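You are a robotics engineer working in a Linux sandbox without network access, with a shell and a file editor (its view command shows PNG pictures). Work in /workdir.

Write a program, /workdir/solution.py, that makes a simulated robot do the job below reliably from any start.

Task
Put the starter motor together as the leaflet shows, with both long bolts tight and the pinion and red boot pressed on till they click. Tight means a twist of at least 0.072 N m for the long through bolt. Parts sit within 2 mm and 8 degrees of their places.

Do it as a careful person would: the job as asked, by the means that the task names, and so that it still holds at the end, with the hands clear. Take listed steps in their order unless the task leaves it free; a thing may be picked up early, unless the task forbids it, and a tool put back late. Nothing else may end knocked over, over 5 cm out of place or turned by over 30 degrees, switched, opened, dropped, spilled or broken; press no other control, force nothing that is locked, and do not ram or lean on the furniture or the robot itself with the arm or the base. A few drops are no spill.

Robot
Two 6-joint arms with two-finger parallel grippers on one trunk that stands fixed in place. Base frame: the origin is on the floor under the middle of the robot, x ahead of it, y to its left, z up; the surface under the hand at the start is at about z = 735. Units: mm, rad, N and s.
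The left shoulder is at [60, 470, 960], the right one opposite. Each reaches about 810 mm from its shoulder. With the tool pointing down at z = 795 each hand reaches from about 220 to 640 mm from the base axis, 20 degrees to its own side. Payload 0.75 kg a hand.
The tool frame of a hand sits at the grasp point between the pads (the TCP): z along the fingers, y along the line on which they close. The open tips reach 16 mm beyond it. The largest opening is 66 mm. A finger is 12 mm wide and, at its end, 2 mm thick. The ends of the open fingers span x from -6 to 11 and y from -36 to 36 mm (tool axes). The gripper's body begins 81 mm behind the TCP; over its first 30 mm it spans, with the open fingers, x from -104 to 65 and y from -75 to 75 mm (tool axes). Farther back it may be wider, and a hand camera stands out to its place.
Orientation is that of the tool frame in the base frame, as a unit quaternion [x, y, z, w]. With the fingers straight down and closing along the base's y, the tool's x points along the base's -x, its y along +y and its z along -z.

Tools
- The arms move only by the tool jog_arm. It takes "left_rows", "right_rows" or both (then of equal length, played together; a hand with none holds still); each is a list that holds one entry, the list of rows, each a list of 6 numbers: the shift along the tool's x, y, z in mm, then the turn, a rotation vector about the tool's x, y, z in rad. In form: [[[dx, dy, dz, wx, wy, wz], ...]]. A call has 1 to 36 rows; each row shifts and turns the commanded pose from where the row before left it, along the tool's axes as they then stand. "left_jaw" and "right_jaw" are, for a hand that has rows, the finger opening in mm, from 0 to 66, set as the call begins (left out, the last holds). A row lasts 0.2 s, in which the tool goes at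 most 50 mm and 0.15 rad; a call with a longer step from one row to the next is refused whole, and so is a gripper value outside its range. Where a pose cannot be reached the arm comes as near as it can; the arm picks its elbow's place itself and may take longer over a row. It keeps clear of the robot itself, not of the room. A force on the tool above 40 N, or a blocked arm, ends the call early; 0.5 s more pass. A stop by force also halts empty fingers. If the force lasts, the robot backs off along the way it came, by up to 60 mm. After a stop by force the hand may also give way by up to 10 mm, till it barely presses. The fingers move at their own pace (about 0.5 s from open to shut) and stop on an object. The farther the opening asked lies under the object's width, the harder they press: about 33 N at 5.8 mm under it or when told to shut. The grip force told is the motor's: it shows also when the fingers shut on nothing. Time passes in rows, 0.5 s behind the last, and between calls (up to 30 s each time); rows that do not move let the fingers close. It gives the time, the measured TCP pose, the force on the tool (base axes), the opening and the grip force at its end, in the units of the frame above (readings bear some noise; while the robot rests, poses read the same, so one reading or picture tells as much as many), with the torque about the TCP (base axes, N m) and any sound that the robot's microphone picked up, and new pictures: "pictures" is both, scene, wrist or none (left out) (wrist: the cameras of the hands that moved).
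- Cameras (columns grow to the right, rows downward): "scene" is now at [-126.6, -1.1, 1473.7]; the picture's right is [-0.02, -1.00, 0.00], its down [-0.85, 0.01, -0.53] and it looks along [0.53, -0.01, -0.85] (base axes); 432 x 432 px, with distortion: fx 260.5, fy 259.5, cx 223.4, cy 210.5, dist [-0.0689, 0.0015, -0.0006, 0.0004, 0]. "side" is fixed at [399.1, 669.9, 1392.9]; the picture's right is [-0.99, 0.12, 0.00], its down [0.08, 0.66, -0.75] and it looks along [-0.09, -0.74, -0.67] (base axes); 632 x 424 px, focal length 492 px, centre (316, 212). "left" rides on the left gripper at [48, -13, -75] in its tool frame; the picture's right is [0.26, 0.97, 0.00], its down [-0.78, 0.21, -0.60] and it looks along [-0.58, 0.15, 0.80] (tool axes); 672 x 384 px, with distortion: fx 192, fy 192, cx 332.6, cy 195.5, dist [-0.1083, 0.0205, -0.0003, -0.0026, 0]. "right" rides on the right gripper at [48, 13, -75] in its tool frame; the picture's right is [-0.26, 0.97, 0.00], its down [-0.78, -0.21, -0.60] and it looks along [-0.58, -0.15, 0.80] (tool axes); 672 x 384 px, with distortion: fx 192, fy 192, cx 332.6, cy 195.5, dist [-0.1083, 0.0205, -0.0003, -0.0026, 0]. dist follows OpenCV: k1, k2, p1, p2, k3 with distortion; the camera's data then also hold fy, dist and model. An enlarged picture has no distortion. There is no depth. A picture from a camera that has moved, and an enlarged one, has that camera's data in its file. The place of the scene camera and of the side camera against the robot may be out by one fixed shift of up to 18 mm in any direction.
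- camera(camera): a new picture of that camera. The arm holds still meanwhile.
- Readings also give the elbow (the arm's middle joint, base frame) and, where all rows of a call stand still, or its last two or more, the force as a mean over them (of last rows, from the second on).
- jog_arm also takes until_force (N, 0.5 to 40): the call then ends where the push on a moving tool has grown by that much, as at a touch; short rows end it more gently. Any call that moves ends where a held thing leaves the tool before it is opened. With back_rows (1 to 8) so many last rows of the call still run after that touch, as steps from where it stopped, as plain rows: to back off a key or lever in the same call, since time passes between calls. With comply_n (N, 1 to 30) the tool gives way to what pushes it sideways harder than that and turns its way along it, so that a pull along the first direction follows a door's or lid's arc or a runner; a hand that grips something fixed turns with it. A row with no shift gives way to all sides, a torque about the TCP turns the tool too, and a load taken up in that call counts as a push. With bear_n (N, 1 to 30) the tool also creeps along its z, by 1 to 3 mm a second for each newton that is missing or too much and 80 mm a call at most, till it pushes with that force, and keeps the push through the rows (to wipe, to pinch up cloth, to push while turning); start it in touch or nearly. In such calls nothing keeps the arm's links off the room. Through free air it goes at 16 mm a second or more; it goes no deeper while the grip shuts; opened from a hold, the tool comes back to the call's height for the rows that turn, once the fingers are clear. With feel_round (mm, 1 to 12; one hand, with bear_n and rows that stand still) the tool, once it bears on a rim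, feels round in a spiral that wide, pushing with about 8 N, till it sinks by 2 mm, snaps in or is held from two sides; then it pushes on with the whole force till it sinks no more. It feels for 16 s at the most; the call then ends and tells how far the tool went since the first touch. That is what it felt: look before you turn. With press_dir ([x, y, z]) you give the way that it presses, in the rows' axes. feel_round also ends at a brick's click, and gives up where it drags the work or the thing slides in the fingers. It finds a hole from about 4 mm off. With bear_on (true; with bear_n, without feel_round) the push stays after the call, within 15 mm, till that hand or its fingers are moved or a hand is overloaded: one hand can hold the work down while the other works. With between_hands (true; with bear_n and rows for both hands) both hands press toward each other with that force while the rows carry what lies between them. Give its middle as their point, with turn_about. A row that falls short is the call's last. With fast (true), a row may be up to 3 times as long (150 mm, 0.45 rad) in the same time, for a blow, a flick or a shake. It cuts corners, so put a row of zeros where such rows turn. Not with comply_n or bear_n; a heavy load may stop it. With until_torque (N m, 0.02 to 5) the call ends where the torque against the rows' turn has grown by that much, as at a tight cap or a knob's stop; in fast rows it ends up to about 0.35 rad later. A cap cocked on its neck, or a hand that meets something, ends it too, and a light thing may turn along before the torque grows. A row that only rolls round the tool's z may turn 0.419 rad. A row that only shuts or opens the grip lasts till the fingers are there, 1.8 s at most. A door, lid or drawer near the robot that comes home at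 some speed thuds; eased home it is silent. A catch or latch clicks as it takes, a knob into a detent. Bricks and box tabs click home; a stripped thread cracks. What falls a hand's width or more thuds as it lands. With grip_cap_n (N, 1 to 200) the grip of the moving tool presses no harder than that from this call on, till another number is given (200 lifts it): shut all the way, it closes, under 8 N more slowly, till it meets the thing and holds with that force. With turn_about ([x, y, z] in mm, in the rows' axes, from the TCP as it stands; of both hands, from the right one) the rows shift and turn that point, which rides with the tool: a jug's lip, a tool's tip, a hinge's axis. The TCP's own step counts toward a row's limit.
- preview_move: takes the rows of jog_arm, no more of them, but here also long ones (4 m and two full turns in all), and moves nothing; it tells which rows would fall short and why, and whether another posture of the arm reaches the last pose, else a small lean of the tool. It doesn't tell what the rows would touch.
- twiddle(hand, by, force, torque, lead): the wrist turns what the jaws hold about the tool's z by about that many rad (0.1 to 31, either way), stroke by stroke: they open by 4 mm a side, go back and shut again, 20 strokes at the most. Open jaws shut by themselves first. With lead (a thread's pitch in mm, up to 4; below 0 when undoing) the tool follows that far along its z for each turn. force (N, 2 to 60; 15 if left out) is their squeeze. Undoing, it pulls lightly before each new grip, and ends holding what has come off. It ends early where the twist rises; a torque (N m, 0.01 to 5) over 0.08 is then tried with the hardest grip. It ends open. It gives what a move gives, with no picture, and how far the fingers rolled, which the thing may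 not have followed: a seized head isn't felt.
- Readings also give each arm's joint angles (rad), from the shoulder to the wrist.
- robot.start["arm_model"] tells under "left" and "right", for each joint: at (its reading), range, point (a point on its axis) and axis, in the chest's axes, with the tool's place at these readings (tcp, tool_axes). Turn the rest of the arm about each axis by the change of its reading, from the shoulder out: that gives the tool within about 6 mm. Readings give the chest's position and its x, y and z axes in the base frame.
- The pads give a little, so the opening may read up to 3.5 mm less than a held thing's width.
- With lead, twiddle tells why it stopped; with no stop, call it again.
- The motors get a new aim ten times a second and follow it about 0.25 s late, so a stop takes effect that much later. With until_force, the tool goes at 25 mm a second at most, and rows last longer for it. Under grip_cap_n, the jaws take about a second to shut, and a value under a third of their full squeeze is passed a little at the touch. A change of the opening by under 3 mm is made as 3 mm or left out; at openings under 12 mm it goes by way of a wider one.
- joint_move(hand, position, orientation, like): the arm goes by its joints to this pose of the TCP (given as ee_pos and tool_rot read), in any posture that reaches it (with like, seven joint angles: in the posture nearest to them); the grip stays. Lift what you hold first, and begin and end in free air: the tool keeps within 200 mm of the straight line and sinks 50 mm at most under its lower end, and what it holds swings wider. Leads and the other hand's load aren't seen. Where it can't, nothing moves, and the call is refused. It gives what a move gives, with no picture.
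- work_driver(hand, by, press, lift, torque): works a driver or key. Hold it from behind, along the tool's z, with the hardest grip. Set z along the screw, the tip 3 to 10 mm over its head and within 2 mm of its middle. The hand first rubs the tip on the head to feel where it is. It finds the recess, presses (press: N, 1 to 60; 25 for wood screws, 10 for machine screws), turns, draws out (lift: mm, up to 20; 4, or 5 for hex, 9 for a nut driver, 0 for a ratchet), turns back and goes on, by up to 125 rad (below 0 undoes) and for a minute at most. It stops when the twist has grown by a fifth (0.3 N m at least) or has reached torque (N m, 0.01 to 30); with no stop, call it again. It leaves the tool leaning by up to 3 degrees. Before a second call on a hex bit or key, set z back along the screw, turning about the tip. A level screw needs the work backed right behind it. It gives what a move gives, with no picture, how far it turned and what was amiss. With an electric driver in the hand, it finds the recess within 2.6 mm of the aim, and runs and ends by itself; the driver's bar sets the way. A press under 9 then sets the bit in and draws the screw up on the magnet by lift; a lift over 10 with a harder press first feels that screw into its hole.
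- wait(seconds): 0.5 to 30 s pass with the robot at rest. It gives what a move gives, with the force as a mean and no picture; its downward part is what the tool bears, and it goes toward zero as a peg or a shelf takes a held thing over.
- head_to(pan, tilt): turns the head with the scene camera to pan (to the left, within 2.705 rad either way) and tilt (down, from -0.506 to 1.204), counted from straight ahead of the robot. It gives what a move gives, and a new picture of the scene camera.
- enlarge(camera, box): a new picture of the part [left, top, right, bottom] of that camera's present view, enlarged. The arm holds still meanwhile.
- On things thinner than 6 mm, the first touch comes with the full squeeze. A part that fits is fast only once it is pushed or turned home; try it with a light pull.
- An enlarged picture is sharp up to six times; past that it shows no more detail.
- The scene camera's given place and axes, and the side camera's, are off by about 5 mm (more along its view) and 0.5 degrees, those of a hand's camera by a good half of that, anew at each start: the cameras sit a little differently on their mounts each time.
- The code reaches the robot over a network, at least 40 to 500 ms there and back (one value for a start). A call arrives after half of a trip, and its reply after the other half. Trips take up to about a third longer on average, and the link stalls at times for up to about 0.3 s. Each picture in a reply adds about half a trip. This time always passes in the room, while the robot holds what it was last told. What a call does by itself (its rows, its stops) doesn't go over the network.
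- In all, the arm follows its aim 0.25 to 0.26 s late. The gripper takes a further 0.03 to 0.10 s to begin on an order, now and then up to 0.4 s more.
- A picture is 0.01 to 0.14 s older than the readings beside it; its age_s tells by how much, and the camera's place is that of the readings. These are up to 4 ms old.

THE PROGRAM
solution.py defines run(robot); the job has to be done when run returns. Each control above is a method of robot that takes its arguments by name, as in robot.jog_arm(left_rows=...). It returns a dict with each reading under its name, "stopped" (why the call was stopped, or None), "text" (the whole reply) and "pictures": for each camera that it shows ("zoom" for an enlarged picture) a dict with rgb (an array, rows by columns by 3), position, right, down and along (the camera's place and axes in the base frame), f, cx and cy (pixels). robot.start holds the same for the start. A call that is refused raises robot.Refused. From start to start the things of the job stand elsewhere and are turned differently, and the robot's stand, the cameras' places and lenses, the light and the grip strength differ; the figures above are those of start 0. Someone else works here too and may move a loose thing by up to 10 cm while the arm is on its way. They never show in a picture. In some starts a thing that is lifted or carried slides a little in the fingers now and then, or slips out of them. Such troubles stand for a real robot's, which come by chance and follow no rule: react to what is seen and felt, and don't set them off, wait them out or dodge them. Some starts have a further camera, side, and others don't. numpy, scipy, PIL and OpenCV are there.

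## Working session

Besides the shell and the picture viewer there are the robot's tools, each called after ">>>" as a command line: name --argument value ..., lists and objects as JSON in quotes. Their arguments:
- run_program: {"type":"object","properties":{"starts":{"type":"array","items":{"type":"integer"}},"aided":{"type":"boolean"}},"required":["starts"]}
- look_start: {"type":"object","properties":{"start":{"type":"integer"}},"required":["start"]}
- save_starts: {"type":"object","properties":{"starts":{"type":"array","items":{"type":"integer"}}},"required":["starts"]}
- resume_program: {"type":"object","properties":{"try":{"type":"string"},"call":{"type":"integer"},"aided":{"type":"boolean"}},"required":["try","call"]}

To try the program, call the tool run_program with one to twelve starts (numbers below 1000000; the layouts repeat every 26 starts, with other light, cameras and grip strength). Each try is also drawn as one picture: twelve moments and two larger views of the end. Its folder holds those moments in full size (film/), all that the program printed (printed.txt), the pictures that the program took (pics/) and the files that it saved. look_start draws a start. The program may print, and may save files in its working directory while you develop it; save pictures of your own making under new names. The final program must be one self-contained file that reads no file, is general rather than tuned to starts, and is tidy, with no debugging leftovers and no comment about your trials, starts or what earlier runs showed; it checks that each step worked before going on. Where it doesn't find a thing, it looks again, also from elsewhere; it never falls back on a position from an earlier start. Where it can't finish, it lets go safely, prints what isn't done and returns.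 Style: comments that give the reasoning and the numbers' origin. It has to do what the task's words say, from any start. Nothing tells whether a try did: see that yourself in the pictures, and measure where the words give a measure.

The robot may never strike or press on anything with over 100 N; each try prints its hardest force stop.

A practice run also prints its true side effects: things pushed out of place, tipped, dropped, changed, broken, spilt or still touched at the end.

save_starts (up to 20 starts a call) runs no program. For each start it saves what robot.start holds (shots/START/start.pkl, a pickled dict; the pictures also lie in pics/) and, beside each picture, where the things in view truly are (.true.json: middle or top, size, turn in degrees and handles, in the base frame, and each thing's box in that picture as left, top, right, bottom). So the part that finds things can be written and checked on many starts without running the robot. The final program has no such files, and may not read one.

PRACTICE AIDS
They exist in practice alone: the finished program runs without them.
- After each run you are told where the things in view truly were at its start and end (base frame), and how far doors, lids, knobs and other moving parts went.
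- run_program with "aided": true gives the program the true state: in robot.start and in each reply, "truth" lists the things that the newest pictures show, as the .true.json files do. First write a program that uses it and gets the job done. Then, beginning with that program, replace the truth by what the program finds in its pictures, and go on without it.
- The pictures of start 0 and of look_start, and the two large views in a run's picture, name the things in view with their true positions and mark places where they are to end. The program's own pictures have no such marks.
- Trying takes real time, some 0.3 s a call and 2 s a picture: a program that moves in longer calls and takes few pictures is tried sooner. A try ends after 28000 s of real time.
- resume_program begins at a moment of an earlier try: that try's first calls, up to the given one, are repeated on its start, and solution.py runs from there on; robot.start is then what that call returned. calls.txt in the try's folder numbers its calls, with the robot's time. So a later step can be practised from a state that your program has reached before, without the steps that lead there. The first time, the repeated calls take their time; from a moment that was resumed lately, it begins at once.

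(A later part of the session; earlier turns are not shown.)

>>> run_program --starts '[29,33,65,43]' --aided true

```text
start 29: the program ran to its end; ended at 1168 s after 630 calls; force stops 0; side effects: none; picture: runs/060_start29/film.png
truly, at the start (base frame, mm): starter end bracket middle [363.0, -87.0, 756.0], turned -87.0 degrees; ball bearing middle [300.0, 10.0, 756.0], turned -87.0 degrees; brown brush holder middle [297.0, 84.0, 758.0], turned -87.0 degrees; carbon brush middle [423.0, -254.0, 751.0], turned -121.0 degrees; carbon brush middle [477.0, 228.0, 741.0], turned -155.0 degrees; starter armature middle [298.0, 248.0, 785.0], turned -62.0 degrees; red seal ring middle [292.0, 164.0, 754.0], turned -87.0 degrees; black magnet housing middle [367.0, 166.0, 773.0], turned -179.0 degrees; brass shim middle [310.0, -185.0, 754.0], turned -87.0 degrees; starter nose cover middle [324.0, -260.0, 756.0], turned -87.0 degrees; long through bolt middle [446.0, -288.0, 782.0], turned -87.0 degrees; long through bolt middle [449.0, -338.0, 782.0], turned -87.0 degrees; steel pinion middle [454.0, -147.0, 751.0], turned -36.0 degrees; red terminal boot middle [287.0, -121.0, 752.0], turned 0.0 degrees; starter parts board middle [336.0, -89.0, 765.0], turned -87.0 degrees; green cross screwdriver middle [238.0, -244.0, 760.0], turned -87.0 degrees
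truly, at the end (base frame, mm): starter end bracket middle [382.0, -5.0, 756.0], turned -105.0 degrees; ball bearing middle [380.0, -5.0, 756.0], turned -149.0 degrees; brown brush holder middle [381.0, -5.0, 763.0], turned -105.0 degrees; carbon brush middle [384.0, 9.0, 766.0], turned -105.0 degrees; carbon brush middle [376.0, -19.0, 766.0], turned 75.0 degrees; starter armature middle [380.0, -5.0, 798.0], turned 89.0 degrees; red seal ring middle [380.0, -4.0, 757.0], turned -154.0 degrees; black magnet housing middle [380.0, -4.0, 787.0], turned -162.0 degrees; brass shim middle [380.0, -5.0, 813.0], turned -86.0 degrees; starter nose cover middle [380.0, -4.0, 822.0], turned -107.0 degrees; long through bolt middle [446.0, -270.0, 781.0], turned -84.0 degrees; long through bolt middle [462.0, -369.0, 748.0], turned -28.0 degrees; steel pinion middle [454.0, -146.0, 751.0], turned -36.0 degrees; red terminal boot middle [288.0, -121.0, 753.0], turned 35.0 degrees; yellow patch lead middle [464.0, -565.0, 737.0]; orange work shirt middle [539.0, 445.0, 781.0], its own corners (two of the hem, then the upper outer ends) [[499.0, 485.0, 737.0], [433.0, 410.0, 737.0], [555.0, 385.0, 736.0], [463.0, 551.0, 736.0]], the middle of its top edge [540.0, 447.0, 737.0], 12% lying open
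Setback: the through bolt is not seen in the fingers.
Setback: the through bolt is not seen in the fingers.
Setback: the motor is not where it was.
Setback: the through bolt is not seen in the fingers.
Setback: the through bolt is not to be found.
Setback: the motor is not where it was.
Setback: the through bolt is not where it was.
GAVE UP fitting the through bolt the through bolt is not where it was
cpu 195

start 33: the program ran to its end; ended at 1153 s after 609 calls; force stops 0; side effects: none; picture: runs/060_start33/film.png
truly, at the start (base frame, mm): starter end bracket middle [362.0, -30.0, 756.0], turned -90.0 degrees; ball bearing middle [305.0, 70.0, 756.0], turned -90.0 degrees; brown brush holder middle [305.0, 145.0, 758.0], turned -90.0 degrees; carbon brush middle [510.0, 66.0, 741.0], turned 131.0 degrees; carbon brush middle [419.0, 182.0, 751.0], turned -160.0 degrees; starter armature middle [398.0, 107.0, 795.0], turned 100.0 degrees; red seal ring middle [305.0, 225.0, 754.0], turned -90.0 degrees; black magnet housing middle [462.0, 241.0, 773.0], turned -157.0 degrees; brass shim middle [305.0, -125.0, 754.0], turned -90.0 degrees; starter nose cover middle [407.0, -127.0, 756.0], turned -160.0 degrees; long through bolt middle [435.0, -235.0, 782.0], turned -90.0 degrees; long through bolt middle [435.0, -285.0, 782.0], turned -90.0 degrees; steel pinion middle [488.0, -135.0, 747.0], turned 13.0 degrees; red terminal boot middle [493.0, -38.0, 742.0], turned -94.0 degrees; green cross screwdriver middle [230.0, -180.0, 760.0], turned -90.0 degrees; starter parts board middle [335.0, -30.0, 765.0], turned -90.0 degrees
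truly, at the end (base frame, mm): starter end bracket middle [380.0, 2.0, 756.0], turned -85.0 degrees; ball bearing middle [377.0, 2.0, 756.0], turned -111.0 degrees; brown brush holder middle [377.0, 2.0, 763.0], turned -86.0 degrees; carbon brush middle [379.0, -13.0, 766.0], turned 94.0 degrees; carbon brush middle [377.0, 16.0, 766.0], turned 94.0 degrees; starter armature middle [378.0, 2.0, 798.0], turned 91.0 degrees; red seal ring middle [378.0, 2.0, 757.0], turned -110.0 degrees; black magnet housing middle [377.0, 2.0, 787.0], turned -159.0 degrees; brass shim middle [377.0, 1.0, 813.0], turned -99.0 degrees; starter nose cover middle [378.0, 1.0, 822.0], turned -82.0 degrees; long through bolt middle [454.0, -234.0, 780.0], turned -89.0 degrees; long through bolt middle [435.0, -285.0, 782.0], turned -90.0 degrees; steel pinion middle [488.0, -135.0, 747.0], turned 13.0 degrees; red terminal boot middle [493.0, -38.0, 742.0], turned -94.0 degrees; yellow patch lead middle [464.0, -515.0, 737.0]; orange work shirt middle [539.0, 495.0, 781.0], its own corners (two of the hem, then the upper outer ends) [[499.0, 535.0, 737.0], [433.0, 461.0, 737.0], [555.0, 435.0, 736.0], [463.0, 602.0, 736.0]], the middle of its top edge [540.0, 497.0, 737.0], 12% lying open
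Setback: the through bolt is not seen in the fingers.
Setback: the through bolt is not seen in the fingers.
Setback: the through bolt is not where it was.
Setback: the through bolt is not to be found.
Setback: the motor is not where it was.
Setback: the through bolt is not where it was.
Setback: the through bolt is not where it was.
GAVE UP fitting the through bolt the through bolt is not where it was
cpu 212

start 65: the program crashed; ended at 1094 s after 629 calls; force stops 0; side effects: none; picture: runs/060_start65/film.png
truly, at the start (base frame, mm): starter end bracket middle [467.0, -124.0, 756.0], turned -89.0 degrees; ball bearing middle [408.0, -25.0, 756.0], turned -89.0 degrees; brown brush holder middle [406.0, 50.0, 758.0], turned -89.0 degrees; carbon brush middle [395.0, -128.0, 751.0], turned 43.0 degrees; carbon brush middle [580.0, 86.0, 751.0], turned 64.0 degrees; starter armature middle [542.0, -3.0, 799.0], turned -89.0 degrees; red seal ring middle [405.0, 130.0, 754.0], turned -89.0 degrees; black magnet housing middle [480.0, 88.0, 773.0], turned 5.0 degrees; brass shim middle [411.0, -220.0, 754.0], turned -89.0 degrees; starter nose cover middle [439.0, -313.0, 756.0], turned 11.0 degrees; long through bolt middle [543.0, -328.0, 782.0], turned -89.0 degrees; long through bolt middle [544.0, -378.0, 782.0], turned -89.0 degrees; steel pinion middle [504.0, -194.0, 751.0], turned -21.0 degrees; red terminal boot middle [569.0, -283.0, 752.0], turned -138.0 degrees; green cross screwdriver middle [337.0, -277.0, 760.0], turned -89.0 degrees; starter parts board middle [440.0, -125.0, 765.0], turned -89.0 degrees
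truly, at the end (base frame, mm): starter end bracket middle [466.0, -124.0, 756.0], turned -88.0 degrees; ball bearing middle [464.0, -124.0, 756.0], turned -89.0 degrees; brown brush holder middle [464.0, -124.0, 763.0], turned -88.0 degrees; carbon brush middle [464.0, -139.0, 766.0], turned 92.0 degrees; carbon brush middle [463.0, -108.0, 766.0], turned -88.0 degrees; starter armature middle [464.0, -124.0, 798.0], turned -134.0 degrees; red seal ring middle [464.0, -124.0, 757.0], turned -178.0 degrees; black magnet housing middle [464.0, -124.0, 787.0], turned -83.0 degrees; brass shim middle [464.0, -125.0, 813.0], turned -78.0 degrees; starter nose cover middle [464.0, -125.0, 822.0], turned 92.0 degrees; long through bolt middle [542.0, -364.0, 798.0], turned -7.0 degrees; long through bolt middle [545.0, -378.0, 782.0], turned -89.0 degrees; steel pinion middle [504.0, -194.0, 751.0], turned -21.0 degrees; red terminal boot middle [570.0, -284.0, 753.0], turned -52.0 degrees; green cross screwdriver middle [337.0, -276.0, 760.0], turned -89.0 degrees; yellow patch lead middle [564.0, -615.0, 737.0]
Setback: the seal ring is not seen in the fingers.
Setback: the seal ring is not seen in the fingers.
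Setback: the through bolt is not seen in the fingers.
Setback: the through bolt is not seen in the fingers.
Setback: the fingers shut to 0.0 mm on the through bolt.
Setback: the through bolt is not where it was.
Setback: the through bolt is not where it was.
Setback: there is no way to take hold of the through bolt.
Setback: there is no way to take hold of the through bolt.
GAVE UP fitting the through bolt there is no way to take hold of the through bolt
Traceback (most recent call last):
  File "solution.py", line 2676, in run
    robot=Recorder(robot); job=JOB[0]=Job(robot); go_on(robot,job)
                                                  ~~~~~^^^^^^^^^^^
  File "solution.py", line 2674, in go_on
    save(robot); print('cpu %.0f'%time.process_time())
    ~~~~^^^^^^^
  File "solution.py", line 2598, in save
    pickle.dump(dict(start=dict(robot.start),log=LOG,**kw),open(name,'wb'))
    ~~~~~~~~~~~^^^^^^^^^^^^^^^^^^^^^^^^^^^^^^^^^^^^^^^^^^^^^^^^^^^^^^^^^^^^
_pickle.PicklingError: Can't pickle <class '<run_path>.Arm'>: import of module '<run_path>' failed

start 43: the program ran to its end; ended at 1887 s after 1086 calls; force stops 0; side effects: none; picture: runs/060_start43/film.png
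truly, at the start (base frame, mm): starter end bracket middle [412.0, -30.0, 756.0], turned -90.0 degrees; ball bearing middle [355.0, 70.0, 756.0], turned -90.0 degrees; brown brush holder middle [355.0, 145.0, 758.0], turned -90.0 degrees; carbon brush middle [439.0, -91.0, 751.0], turned 120.0 degrees; carbon brush middle [465.0, 175.0, 751.0], turned 176.0 degrees; starter armature middle [464.0, 136.0, 795.0], turned 0.0 degrees; red seal ring middle [355.0, 225.0, 754.0], turned -90.0 degrees; black magnet housing middle [372.0, 316.0, 763.0], turned -146.0 degrees; brass shim middle [355.0, -125.0, 754.0], turned -90.0 degrees; starter nose cover middle [365.0, -200.0, 756.0], turned -90.0 degrees; long through bolt middle [485.0, -235.0, 782.0], turned -90.0 degrees; long through bolt middle [485.0, -285.0, 782.0], turned -90.0 degrees; steel pinion middle [539.0, -139.0, 747.0], turned 124.0 degrees; red terminal boot middle [455.0, -157.0, 752.0], turned 126.0 degrees; green cross screwdriver middle [280.0, -180.0, 760.0], turned -90.0 degrees; starter parts board middle [385.0, -30.0, 765.0], turned -90.0 degrees
truly, at the end (base frame, mm): starter end bracket middle [357.0, 15.0, 756.0], turned -113.0 degrees; ball bearing middle [356.0, 16.0, 756.0], turned -136.0 degrees; brown brush holder middle [355.0, 16.0, 763.0], turned -112.0 degrees; carbon brush middle [350.0, 3.0, 766.0], turned 68.0 degrees; carbon brush middle [361.0, 30.0, 766.0], turned -112.0 degrees; starter armature middle [356.0, 16.0, 798.0], turned -36.0 degrees; red seal ring middle [356.0, 16.0, 757.0], turned -147.0 degrees; black magnet housing middle [356.0, 16.0, 787.0], turned 101.0 degrees; brass shim middle [356.0, 17.0, 813.0], turned -61.0 degrees; starter nose cover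 middle [356.0, 16.0, 822.0], turned -113.0 degrees; long through bolt middle [369.0, 47.0, 788.0], turned -161.0 degrees; long through bolt middle [342.0, -15.0, 788.0], turned 169.0 degrees; steel pinion middle [356.0, 16.0, 842.0], turned 123.0 degrees; red terminal boot middle [319.0, 32.0, 765.0], turned -79.0 degrees; yellow patch lead middle [514.0, -515.0, 737.0]; red patch lead middle [514.0, -645.0, 737.0]
DONE
cpu 276
```

```bash
cd /workdir; ls -la runs/060_start65/log.pkl; python3 dev/br.py 60 29 33 43 2>&1 | cut -c1-330
```

```text
-rw-r--r-- 1 agent agent 2917981 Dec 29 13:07 runs/060_start65/log.pkl
Traceback (most recent call last):
  File "/workdir/dev/br.py", line 3, in <module>
    D=loads(int(sys.argv[1])); want=[int(a) for a in sys.argv[2:]]
  File "<string>", line 28, in loads
EOFError: Ran out of input
```

```bash
cd /workdir; ls; wc -l src/*; cat dev/helpers.py; cat dev/build.sh; cat dev/t7.py
```

```text
bak
dev
pics
runs
shots
solution.py
src
start0
    84 src/a_geom.py
   187 src/b_shapes.py
   210 src/c_view.py
    39 src/d_hand.py
   319 src/e_arm.py
   149 src/f_parts.py
   149 src/g_room.py
    77 src/h_calibrate.py
   211 src/i_find.py
   176 src/j_plan.py
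   260 src/k_steps.py
   134 src/l_hands.py
   279 src/m_fit.py
   314 src/n_job.py
    14 src/z_run.py
  2602 total


# ---- dev helpers
import pickle, time, traceback
np.set_printoptions(precision=2,suppress=True,linewidth=170)
LOG=[]
def slim(r): return {k:v for k,v in r.items() if k not in('pictures','text','truth')}
def pack(pic): return {**pic,'rgb':cv2.imencode('.png',pic['rgb'])[1]}
def save(robot,name='log.pkl',**kw):
    pickle.dump(dict(start=dict(robot.start),log=LOG,**kw),open(name,'wb'))
KINDS={'bracket':BRACKET,'bearing':BEARING,'holder':HOLDER,'brush':BRUSH,'armature':ARMATURE,'ring':RING,'housing':HOUSING,'shim':SHIM,'cover':COVER,'bolt':BOLT,'pinion':PINION,'boot':BOOT}
def truth_parts(truth):
    out=[]
    for t in truth:
        k=KINDS.get(t['name'].split()[-1])
        if k:
            p=Part(k); p.T=pose(t['centre'])@spin((t['yaw']+90)*DEG)@pose(-k.middle); p.truth=t
            if k is BRACKET: p.T=pose([*t['centre'][:2],745])@spin((t['yaw']+90)*DEG)
            out.append(p)
    return out
def odd(t): return [l for l in t.split('\n') if not l.startswith(('left','right','clock','chest','head','stops so far'))]
ROBOT=[None]; EVENTS=[]
class Recorder:
    def __init__(s,robot): s._r=robot; s.start=robot.start; s.Refused=robot.Refused; s.n=0; s.clock=0; s.limit=1800; ROBOT[0]=s
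    def __getattr__(s,name):
        f=getattr(s._r,name)
        def call(**k):
            if s.n>s.limit: raise RuntimeError('call limit')
            r=f(**k); s.n+=1; s.clock=r.get('clock',s.clock)
            if name not in('enlarge','camera','head_to'):
                kk={a:b for a,b in k.items() if 'rows' not in a}
                LOG.append(dict(tag='call',name=name,n=s.n,args=kk,text=r['text'] if name!='jog_arm' or r['stopped'] or 'bear_n' in k or odd(r['text']) else None,reply=slim(r)))
            else:
                s.pic=list(r['pictures'].values())[0]
                try:
                    tr=r.get('truth') or []; tr=tr['things'] if isinstance(tr,dict) else tr
                    if tr: LOG.append(dict(tag='truth',n=s.n,things=[(t['name'].split()[-1],t.get('centre'),t.get('yaw'),t.get('tilt')) for t in tr if t['name'].split()[-1] in KINDS]))
                except Exception: pass
                if k.get('camera')=='scene': LOG.append(dict(tag='tile',n=s.n,pic=pack(s.pic)))
            return r
        return call
def note(what,kind=None,view=None,fit=None,**kw):
    r=ROBOT[0]; e=dict(tag='note',what=what,kind=kind and kind.name,n=r.n,t=r.clock,**kw)
    if 'solids' in e: e['solids']=[(p.kind.name,p.in_motor) for p in JOB[0].fitted]
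    if view is not None:
        if not hasattr(view,'packed'): view.packed=dict(rgb=cv2.imencode('.jpg',view.rgb,[cv2.IMWRITE_JPEG_QUALITY,97,cv2.IMWRITE_JPEG_SAMPLING_FACTOR,cv2.IMWRITE_JPEG_SAMPLING_FACTOR_444])[1],f=view.f[0],fy=view.f[1],cx=view.centre[0],cy=view.centre[1],dist=view.dist)
        e.update(pic=view.packed,cam=view.T,tool=view.tool,w=getattr(view,'width_',None),hand=np.array([h.corners for h in view.near[0][0]][0]))
        j=JOB[0]; e['world']=[(p.kind.name,p.T) for p in j.room.parts if p.T is not None]; e['board']=j.room.board
        e['held']=j.hold and (j.hold.part.kind.name,j.hold.T)
    if fit is not None: e.update(T=fit.T,share=fit.share,length=fit.length)
    if view is None and JOB[0]: e['state']=dump_state(JOB[0])
    LOG.append(e)
JOB=[None]

def dump_state(j):
    A=[dict(errors=a.errors.copy(),mount=a.mount,drift=a.drift.copy(),aim=a.aim,aim_known=a.aim_known,q=a.q,clicks=a.clicks,read=a.read,width=a.width,force=a.force) for a in j.arms]
    h=j.hold
    return dict(arms=A,parts=[{k:v for k,v in vars(p).items() if k!='kind'} for p in j.room.parts],board=j.room.board,walls=[w.corners for w in j.room.walls[1:]],clutter=j.room.clutter,home=j.home,
        scene=j.scene and (j.scene.T,j.scene.f,j.scene.centre,j.scene.dist,j.scene.rgb.shape),
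        hold=h and dict(arm=j.arms.index(h.arm),part=j.room.parts.index(h.part),grasp=tuple(h.grasp),rest={k:v for k,v in vars(h).items() if k not in('arm','part','grasp')}))
def resume_job(robot,run,call):
    """robot: the live one; returns (Recorder, Job) in the state logged at that call"""
    d=pickle.load(open('/workdir/runs/%s/log.pkl'%run,'rb')); now=robot.start
    robot=Recorder(robot); robot.start=d['start']; robot.n=call; job=JOB[0]=Job(robot)
    S=[e['state'] for e in d['log'] if 'state' in e and e['n']==call]
    if not S:
        for a in job.arms: a.take(now); a.lose_aim()
        return robot,job
    S=S[-1]
    for a,s in zip(job.arms,S['arms']): vars(a).update(s)
    for p,s in zip(job.room.parts,S['parts']): vars(p).update(s)
    job.room.board=S['board']; job.room.walls+= [Hull(c,False) for c in S['walls']]; job.room.clutter=S['clutter']; job.home=S.get('home')
    T,f,c,dist,shape=S['scene']; job.scene=View(dict(rgb=np.zeros(shape,np.uint8),f=f[0],fy=f[1],cx=c[0],cy=c[1],dist=dist),T)
    if S['hold']:
        h=S['hold']; H=job.arms[h['arm']].hold=Hold.__new__(Hold); vars(H).update(h['rest'],arm=job.arms[h['arm']],part=job.room.parts[h['part']],grasp=Grasp(*h['grasp']))
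    return robot,job
#!/bin/bash
# build.sh [test file]  : solution.py = src parts (+ dev helpers + test)
cd /workdir
if [ -z "$1" ]; then cat src/[a-z]_*.py > solution.py; else cat src/[a-y]_*.py dev/helpers.py "$1" > solution.py; fi
python3 -m py_compile solution.py && rm -rf __pycache__
def go_on(robot,job,first=0):
    try:
        for i,(what,action) in list(enumerate(job.tasks()))[first:]:
            note('begin',None,task=i); action(); save(robot)
        note('end'); print('DONE')
    except Trouble as e: print('GAVE UP',what,e)
    except Exception as e: print(traceback.format_exc()[-500:])
    try: job.stand_back()
    except Exception as e: print(traceback.format_exc()[-300:])
    save(robot); print('cpu %.0f'%time.process_time())
def run(robot):
    robot=Recorder(robot); job=JOB[0]=Job(robot); go_on(robot,job)
```

```bash
cd /workdir; cat dev/br.py; echo ------; cat dev/bt.py; echo ------; cat dev/rd.py; echo -----; cat dev/x3.py; ls runs/060*
```

```text
"""br.py RUN [starts]: one line per part (bolt turning left out)"""
exec(open('/workdir/dev/rd.py').read().split("if __name__")[0])
D=loads(int(sys.argv[1])); want=[int(a) for a in sys.argv[2:]]
for s,d in D.items():
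    if want and s not in want: continue
    print('== start',s); out=''; seen=set()
    for e in d['log']:
        if e['tag']=='call' and 'heard' in e['reply']: out+=' <%s>'%e['reply']['heard']
        if e['tag']!='note': continue
        w=e['what']
        if w in('plan','detour'): print(out[:420]); out='%d %s%s %s%d/%.0f'%(e['n'],'*' if w=='detour' else '',e['kind'].split()[-1][:4],e['arm'][0],e['lean'],e['cost'])
        elif w in('locate','pregrasp') and e['share']<.45: out+=' %s%.2f'%(w[:3],e['share'])
        elif w=='hold' and (e['share']<.40 or np.abs(e['change'][:3]).max()>3 or np.abs(e['change'][3:]).max()>6*DEG): out+=' H%d%s%.2f'%(e['n'],fmt(e['change']),e['share'])
        elif w=='motor' and e['share']<.38: out+=' M%d:%.2f'%(e['n'],e['share'])
        elif w=='settled': out+=' |'; k=len(out)
        elif w=='lower': out=out[:k]+'%.0f'%e['h']
        elif w=='inspect' and (e['share']<.42 or abs(e['off'][2])>1): out+=' =>%.1f %.2f'%(e['off'][2],e['share'])
        elif w=='trouble': out+=' {%d %s}'%(e['n'],e['why'].replace('the ','').replace('stopped in row','')[:62])
        elif w=='press': out+=' p%.0f'%e['F'][2]
        elif w=='centre': out+=' centre'
        elif w=='stroke': out+='S' if e['ended'] else '.' if e['twist']>.1 else ''
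        elif w=='turned': out+=' %.0f'%e['by']
    print(out[:420])
------
"""bt.py RUN START: bolt strokes with truth"""
exec(open('/workdir/dev/rd.py').read().split("if __name__")[0])
d=loads(int(sys.argv[1]))[int(sys.argv[2])]; a,b=(map(int,sys.argv[3].split('-')) if len(sys.argv)>3 else (0,1e9))
L=d['log']; nips=[]
def truth_after(i,y):
    for e in L[i:]:
        if e['tag']=='truth':
            T=e['things']; c=[t for t in T if t[0]=='cover']; B=[t for t in T if t[0]=='bolt']
            if c and B:
                c=c[0]; w=rot(Z*(c[2]+90)*DEG)@Y
                br=[t for t in T if t[0]=='bracket']
                if br: w=rot(Z*(br[0][2]+90)*DEG)@Y
                B=[t for t in B if (np.array(t[1])-c[1])@w*y>0]
                if B: return 'th%3.0f z%.1f cov z%.1f m(%.0f,%.0f,%.0f)'%((c[2]-B[0][2])%360,B[0][1][2],c[1][2],c[1][0],c[1][1],c[2])
    return ''
for i,e in enumerate(L):
    if not a<=e['n']<=b or e['tag']!='note': continue
    if e['what']=='nip': nips.append('%.1f'%e['width'])
    if e['what']=='stroke':
        print(e['n'],'+-'[int(e['y']<0)],{.3:'spin',.05:'nudge',.01:'wring'}.get(e['twist']),'STOP' if e['ended'] else '','%.2f'%e['turned'],'F%.0f'%e['F'][2],'w',*nips,'>%.1f'%e['width'],truth_after(i,e['y'])); nips=[]
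    if e['what']=='turned': print('      seen %.0f twist %.3f'%(e['by'],e['twist']))
    if e['what']=='trouble': print(e['n'],e['why'],*nips); nips=[]
------
"""rd.py RUN START [kinds|all] [pics]: print the notes of a try"""
exec(open('/workdir/dev/sc.py').read())
NAMES={k.name:k for k in KINDS.values()}
def view_of(e): return View(unpack(e['pic']),e['cam'])
def fmt(v):
    if isinstance(v,np.ndarray):
        if len(v)==6: return '[%s|%s]'%(' '.join('%.1f'%x for x in v[:3]),' '.join('%.1f'%x for x in v[3:]/DEG))
        return '[%s]'%' '.join('%.1f'%x for x in v)
    return '%.2f'%v if isinstance(v,float) else str(v)
SKIP={'state','tag','what','kind','n','t','pic','cam','tool','w','hand','world','board','held','T','solids','length'}
def line(e): return '%d %.0fs %s %s '%(e['n'],e['t'],e['what'],(e['kind'] or '').split()[-1][:5] if e['kind'] else '')+' '.join('%s'%fmt(v) if k in('change','off','miss','share','h') else '%s=%s'%(k,fmt(v)) for k,v in e.items() if k not in SKIP)
def picture(e,k=1,crop=None):
    v=view_of(e); hand=(fingers(2*(abs(e['hand'][0,1])-1.65+1.77)),e['tool'])
    if 'T' not in e: im=draw(v,[],k)
    else:
        solids=[Placed(s,T) for n,T in e['solids'] for s in NAMES[n].solids] if 'solids' in e else NAMES[e['kind']].solids
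        im=draw(v,[(solids,e['T'])],k,others=[hand],crop=crop)
    return label(im,'%d %s %.2f'%(e['n'],e['what'],e.get('share',0)))
if __name__=='__main__':
    d=loads(int(sys.argv[1]))[int(sys.argv[2])] if 0 else pickle.load(open(glob.glob('/workdir/runs/%03d_start%s/log.pkl'%(int(sys.argv[1]),sys.argv[2]))[0],'rb'))
    a,b=(map(int,sys.argv[3].split('-')) if len(sys.argv)>3 else (0,1e9)); whats=sys.argv[4].split(',') if len(sys.argv)>4 else []
    ims=[]; low=[]
    for e in d['log']:
        if not a<=e['n']<=b: continue
        if e['tag']=='note' and e['what']=='lower': low.append('%.1f(%.1f,%.1f)'%(e['h'],*e['off'])); continue
        if e['tag']=='call' and e['text'] or e['tag']=='note':
            if low: print('   lower',*low); low=[]
        if e['tag']=='call' and e['text'] and e['name']!='joint_move': print(e['n'],e['name'],e['args'],[l[:110] for l in e['text'].split('\n') if not l.startswith(('left','right','clock','chest','head','stops so'))])
        if e['tag']=='note':
            print(line(e))
            if 'pic' in e and (e['what'] in whats or 'all' in whats): ims.append(picture(e))
    if low: print('   lower',*low)
    if ims: sheet(ims[-12:],2 if len(ims)<5 else 3,scale=1 if len(ims)<5 else .72)
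-----
def run(robot):
    robot,job=resume_job(robot,'047_start26',345)
    d=pickle.load(open('/workdir/runs/047_start26/log.pkl','rb'))
    now=robot._r.start; robot.n=358
    ring=job.hold.part; ring.T=job.hold.T; job.hold.arm.hold=None
    for a in job.arms: a.take(now); a.lose_aim()
    for p in job.room.parts: p.mishaps=[]
    robot.limit=robot.n+110
    try:
        job.carry_out(STEPS[5]); note('end'); print('DONE')
    except Trouble as e: print('GAVE UP',e)
    except Exception as e: print(traceback.format_exc()[-700:])
    save(robot); print('cpu %.0f'%time.process_time())
runs/060_start29:
calls.txt
film
film.png
log.pkl
pics
printed.txt
solution.py

runs/060_start33:
calls.txt
film
film.png
log.pkl
pics
printed.txt
solution.py

runs/060_start43:
calls.txt
film
film.png
log.pkl
pics
printed.txt
solution.py

runs/060_start65:
calls.txt
film
film.png
log.pkl
pics
printed.txt
solution.py
```

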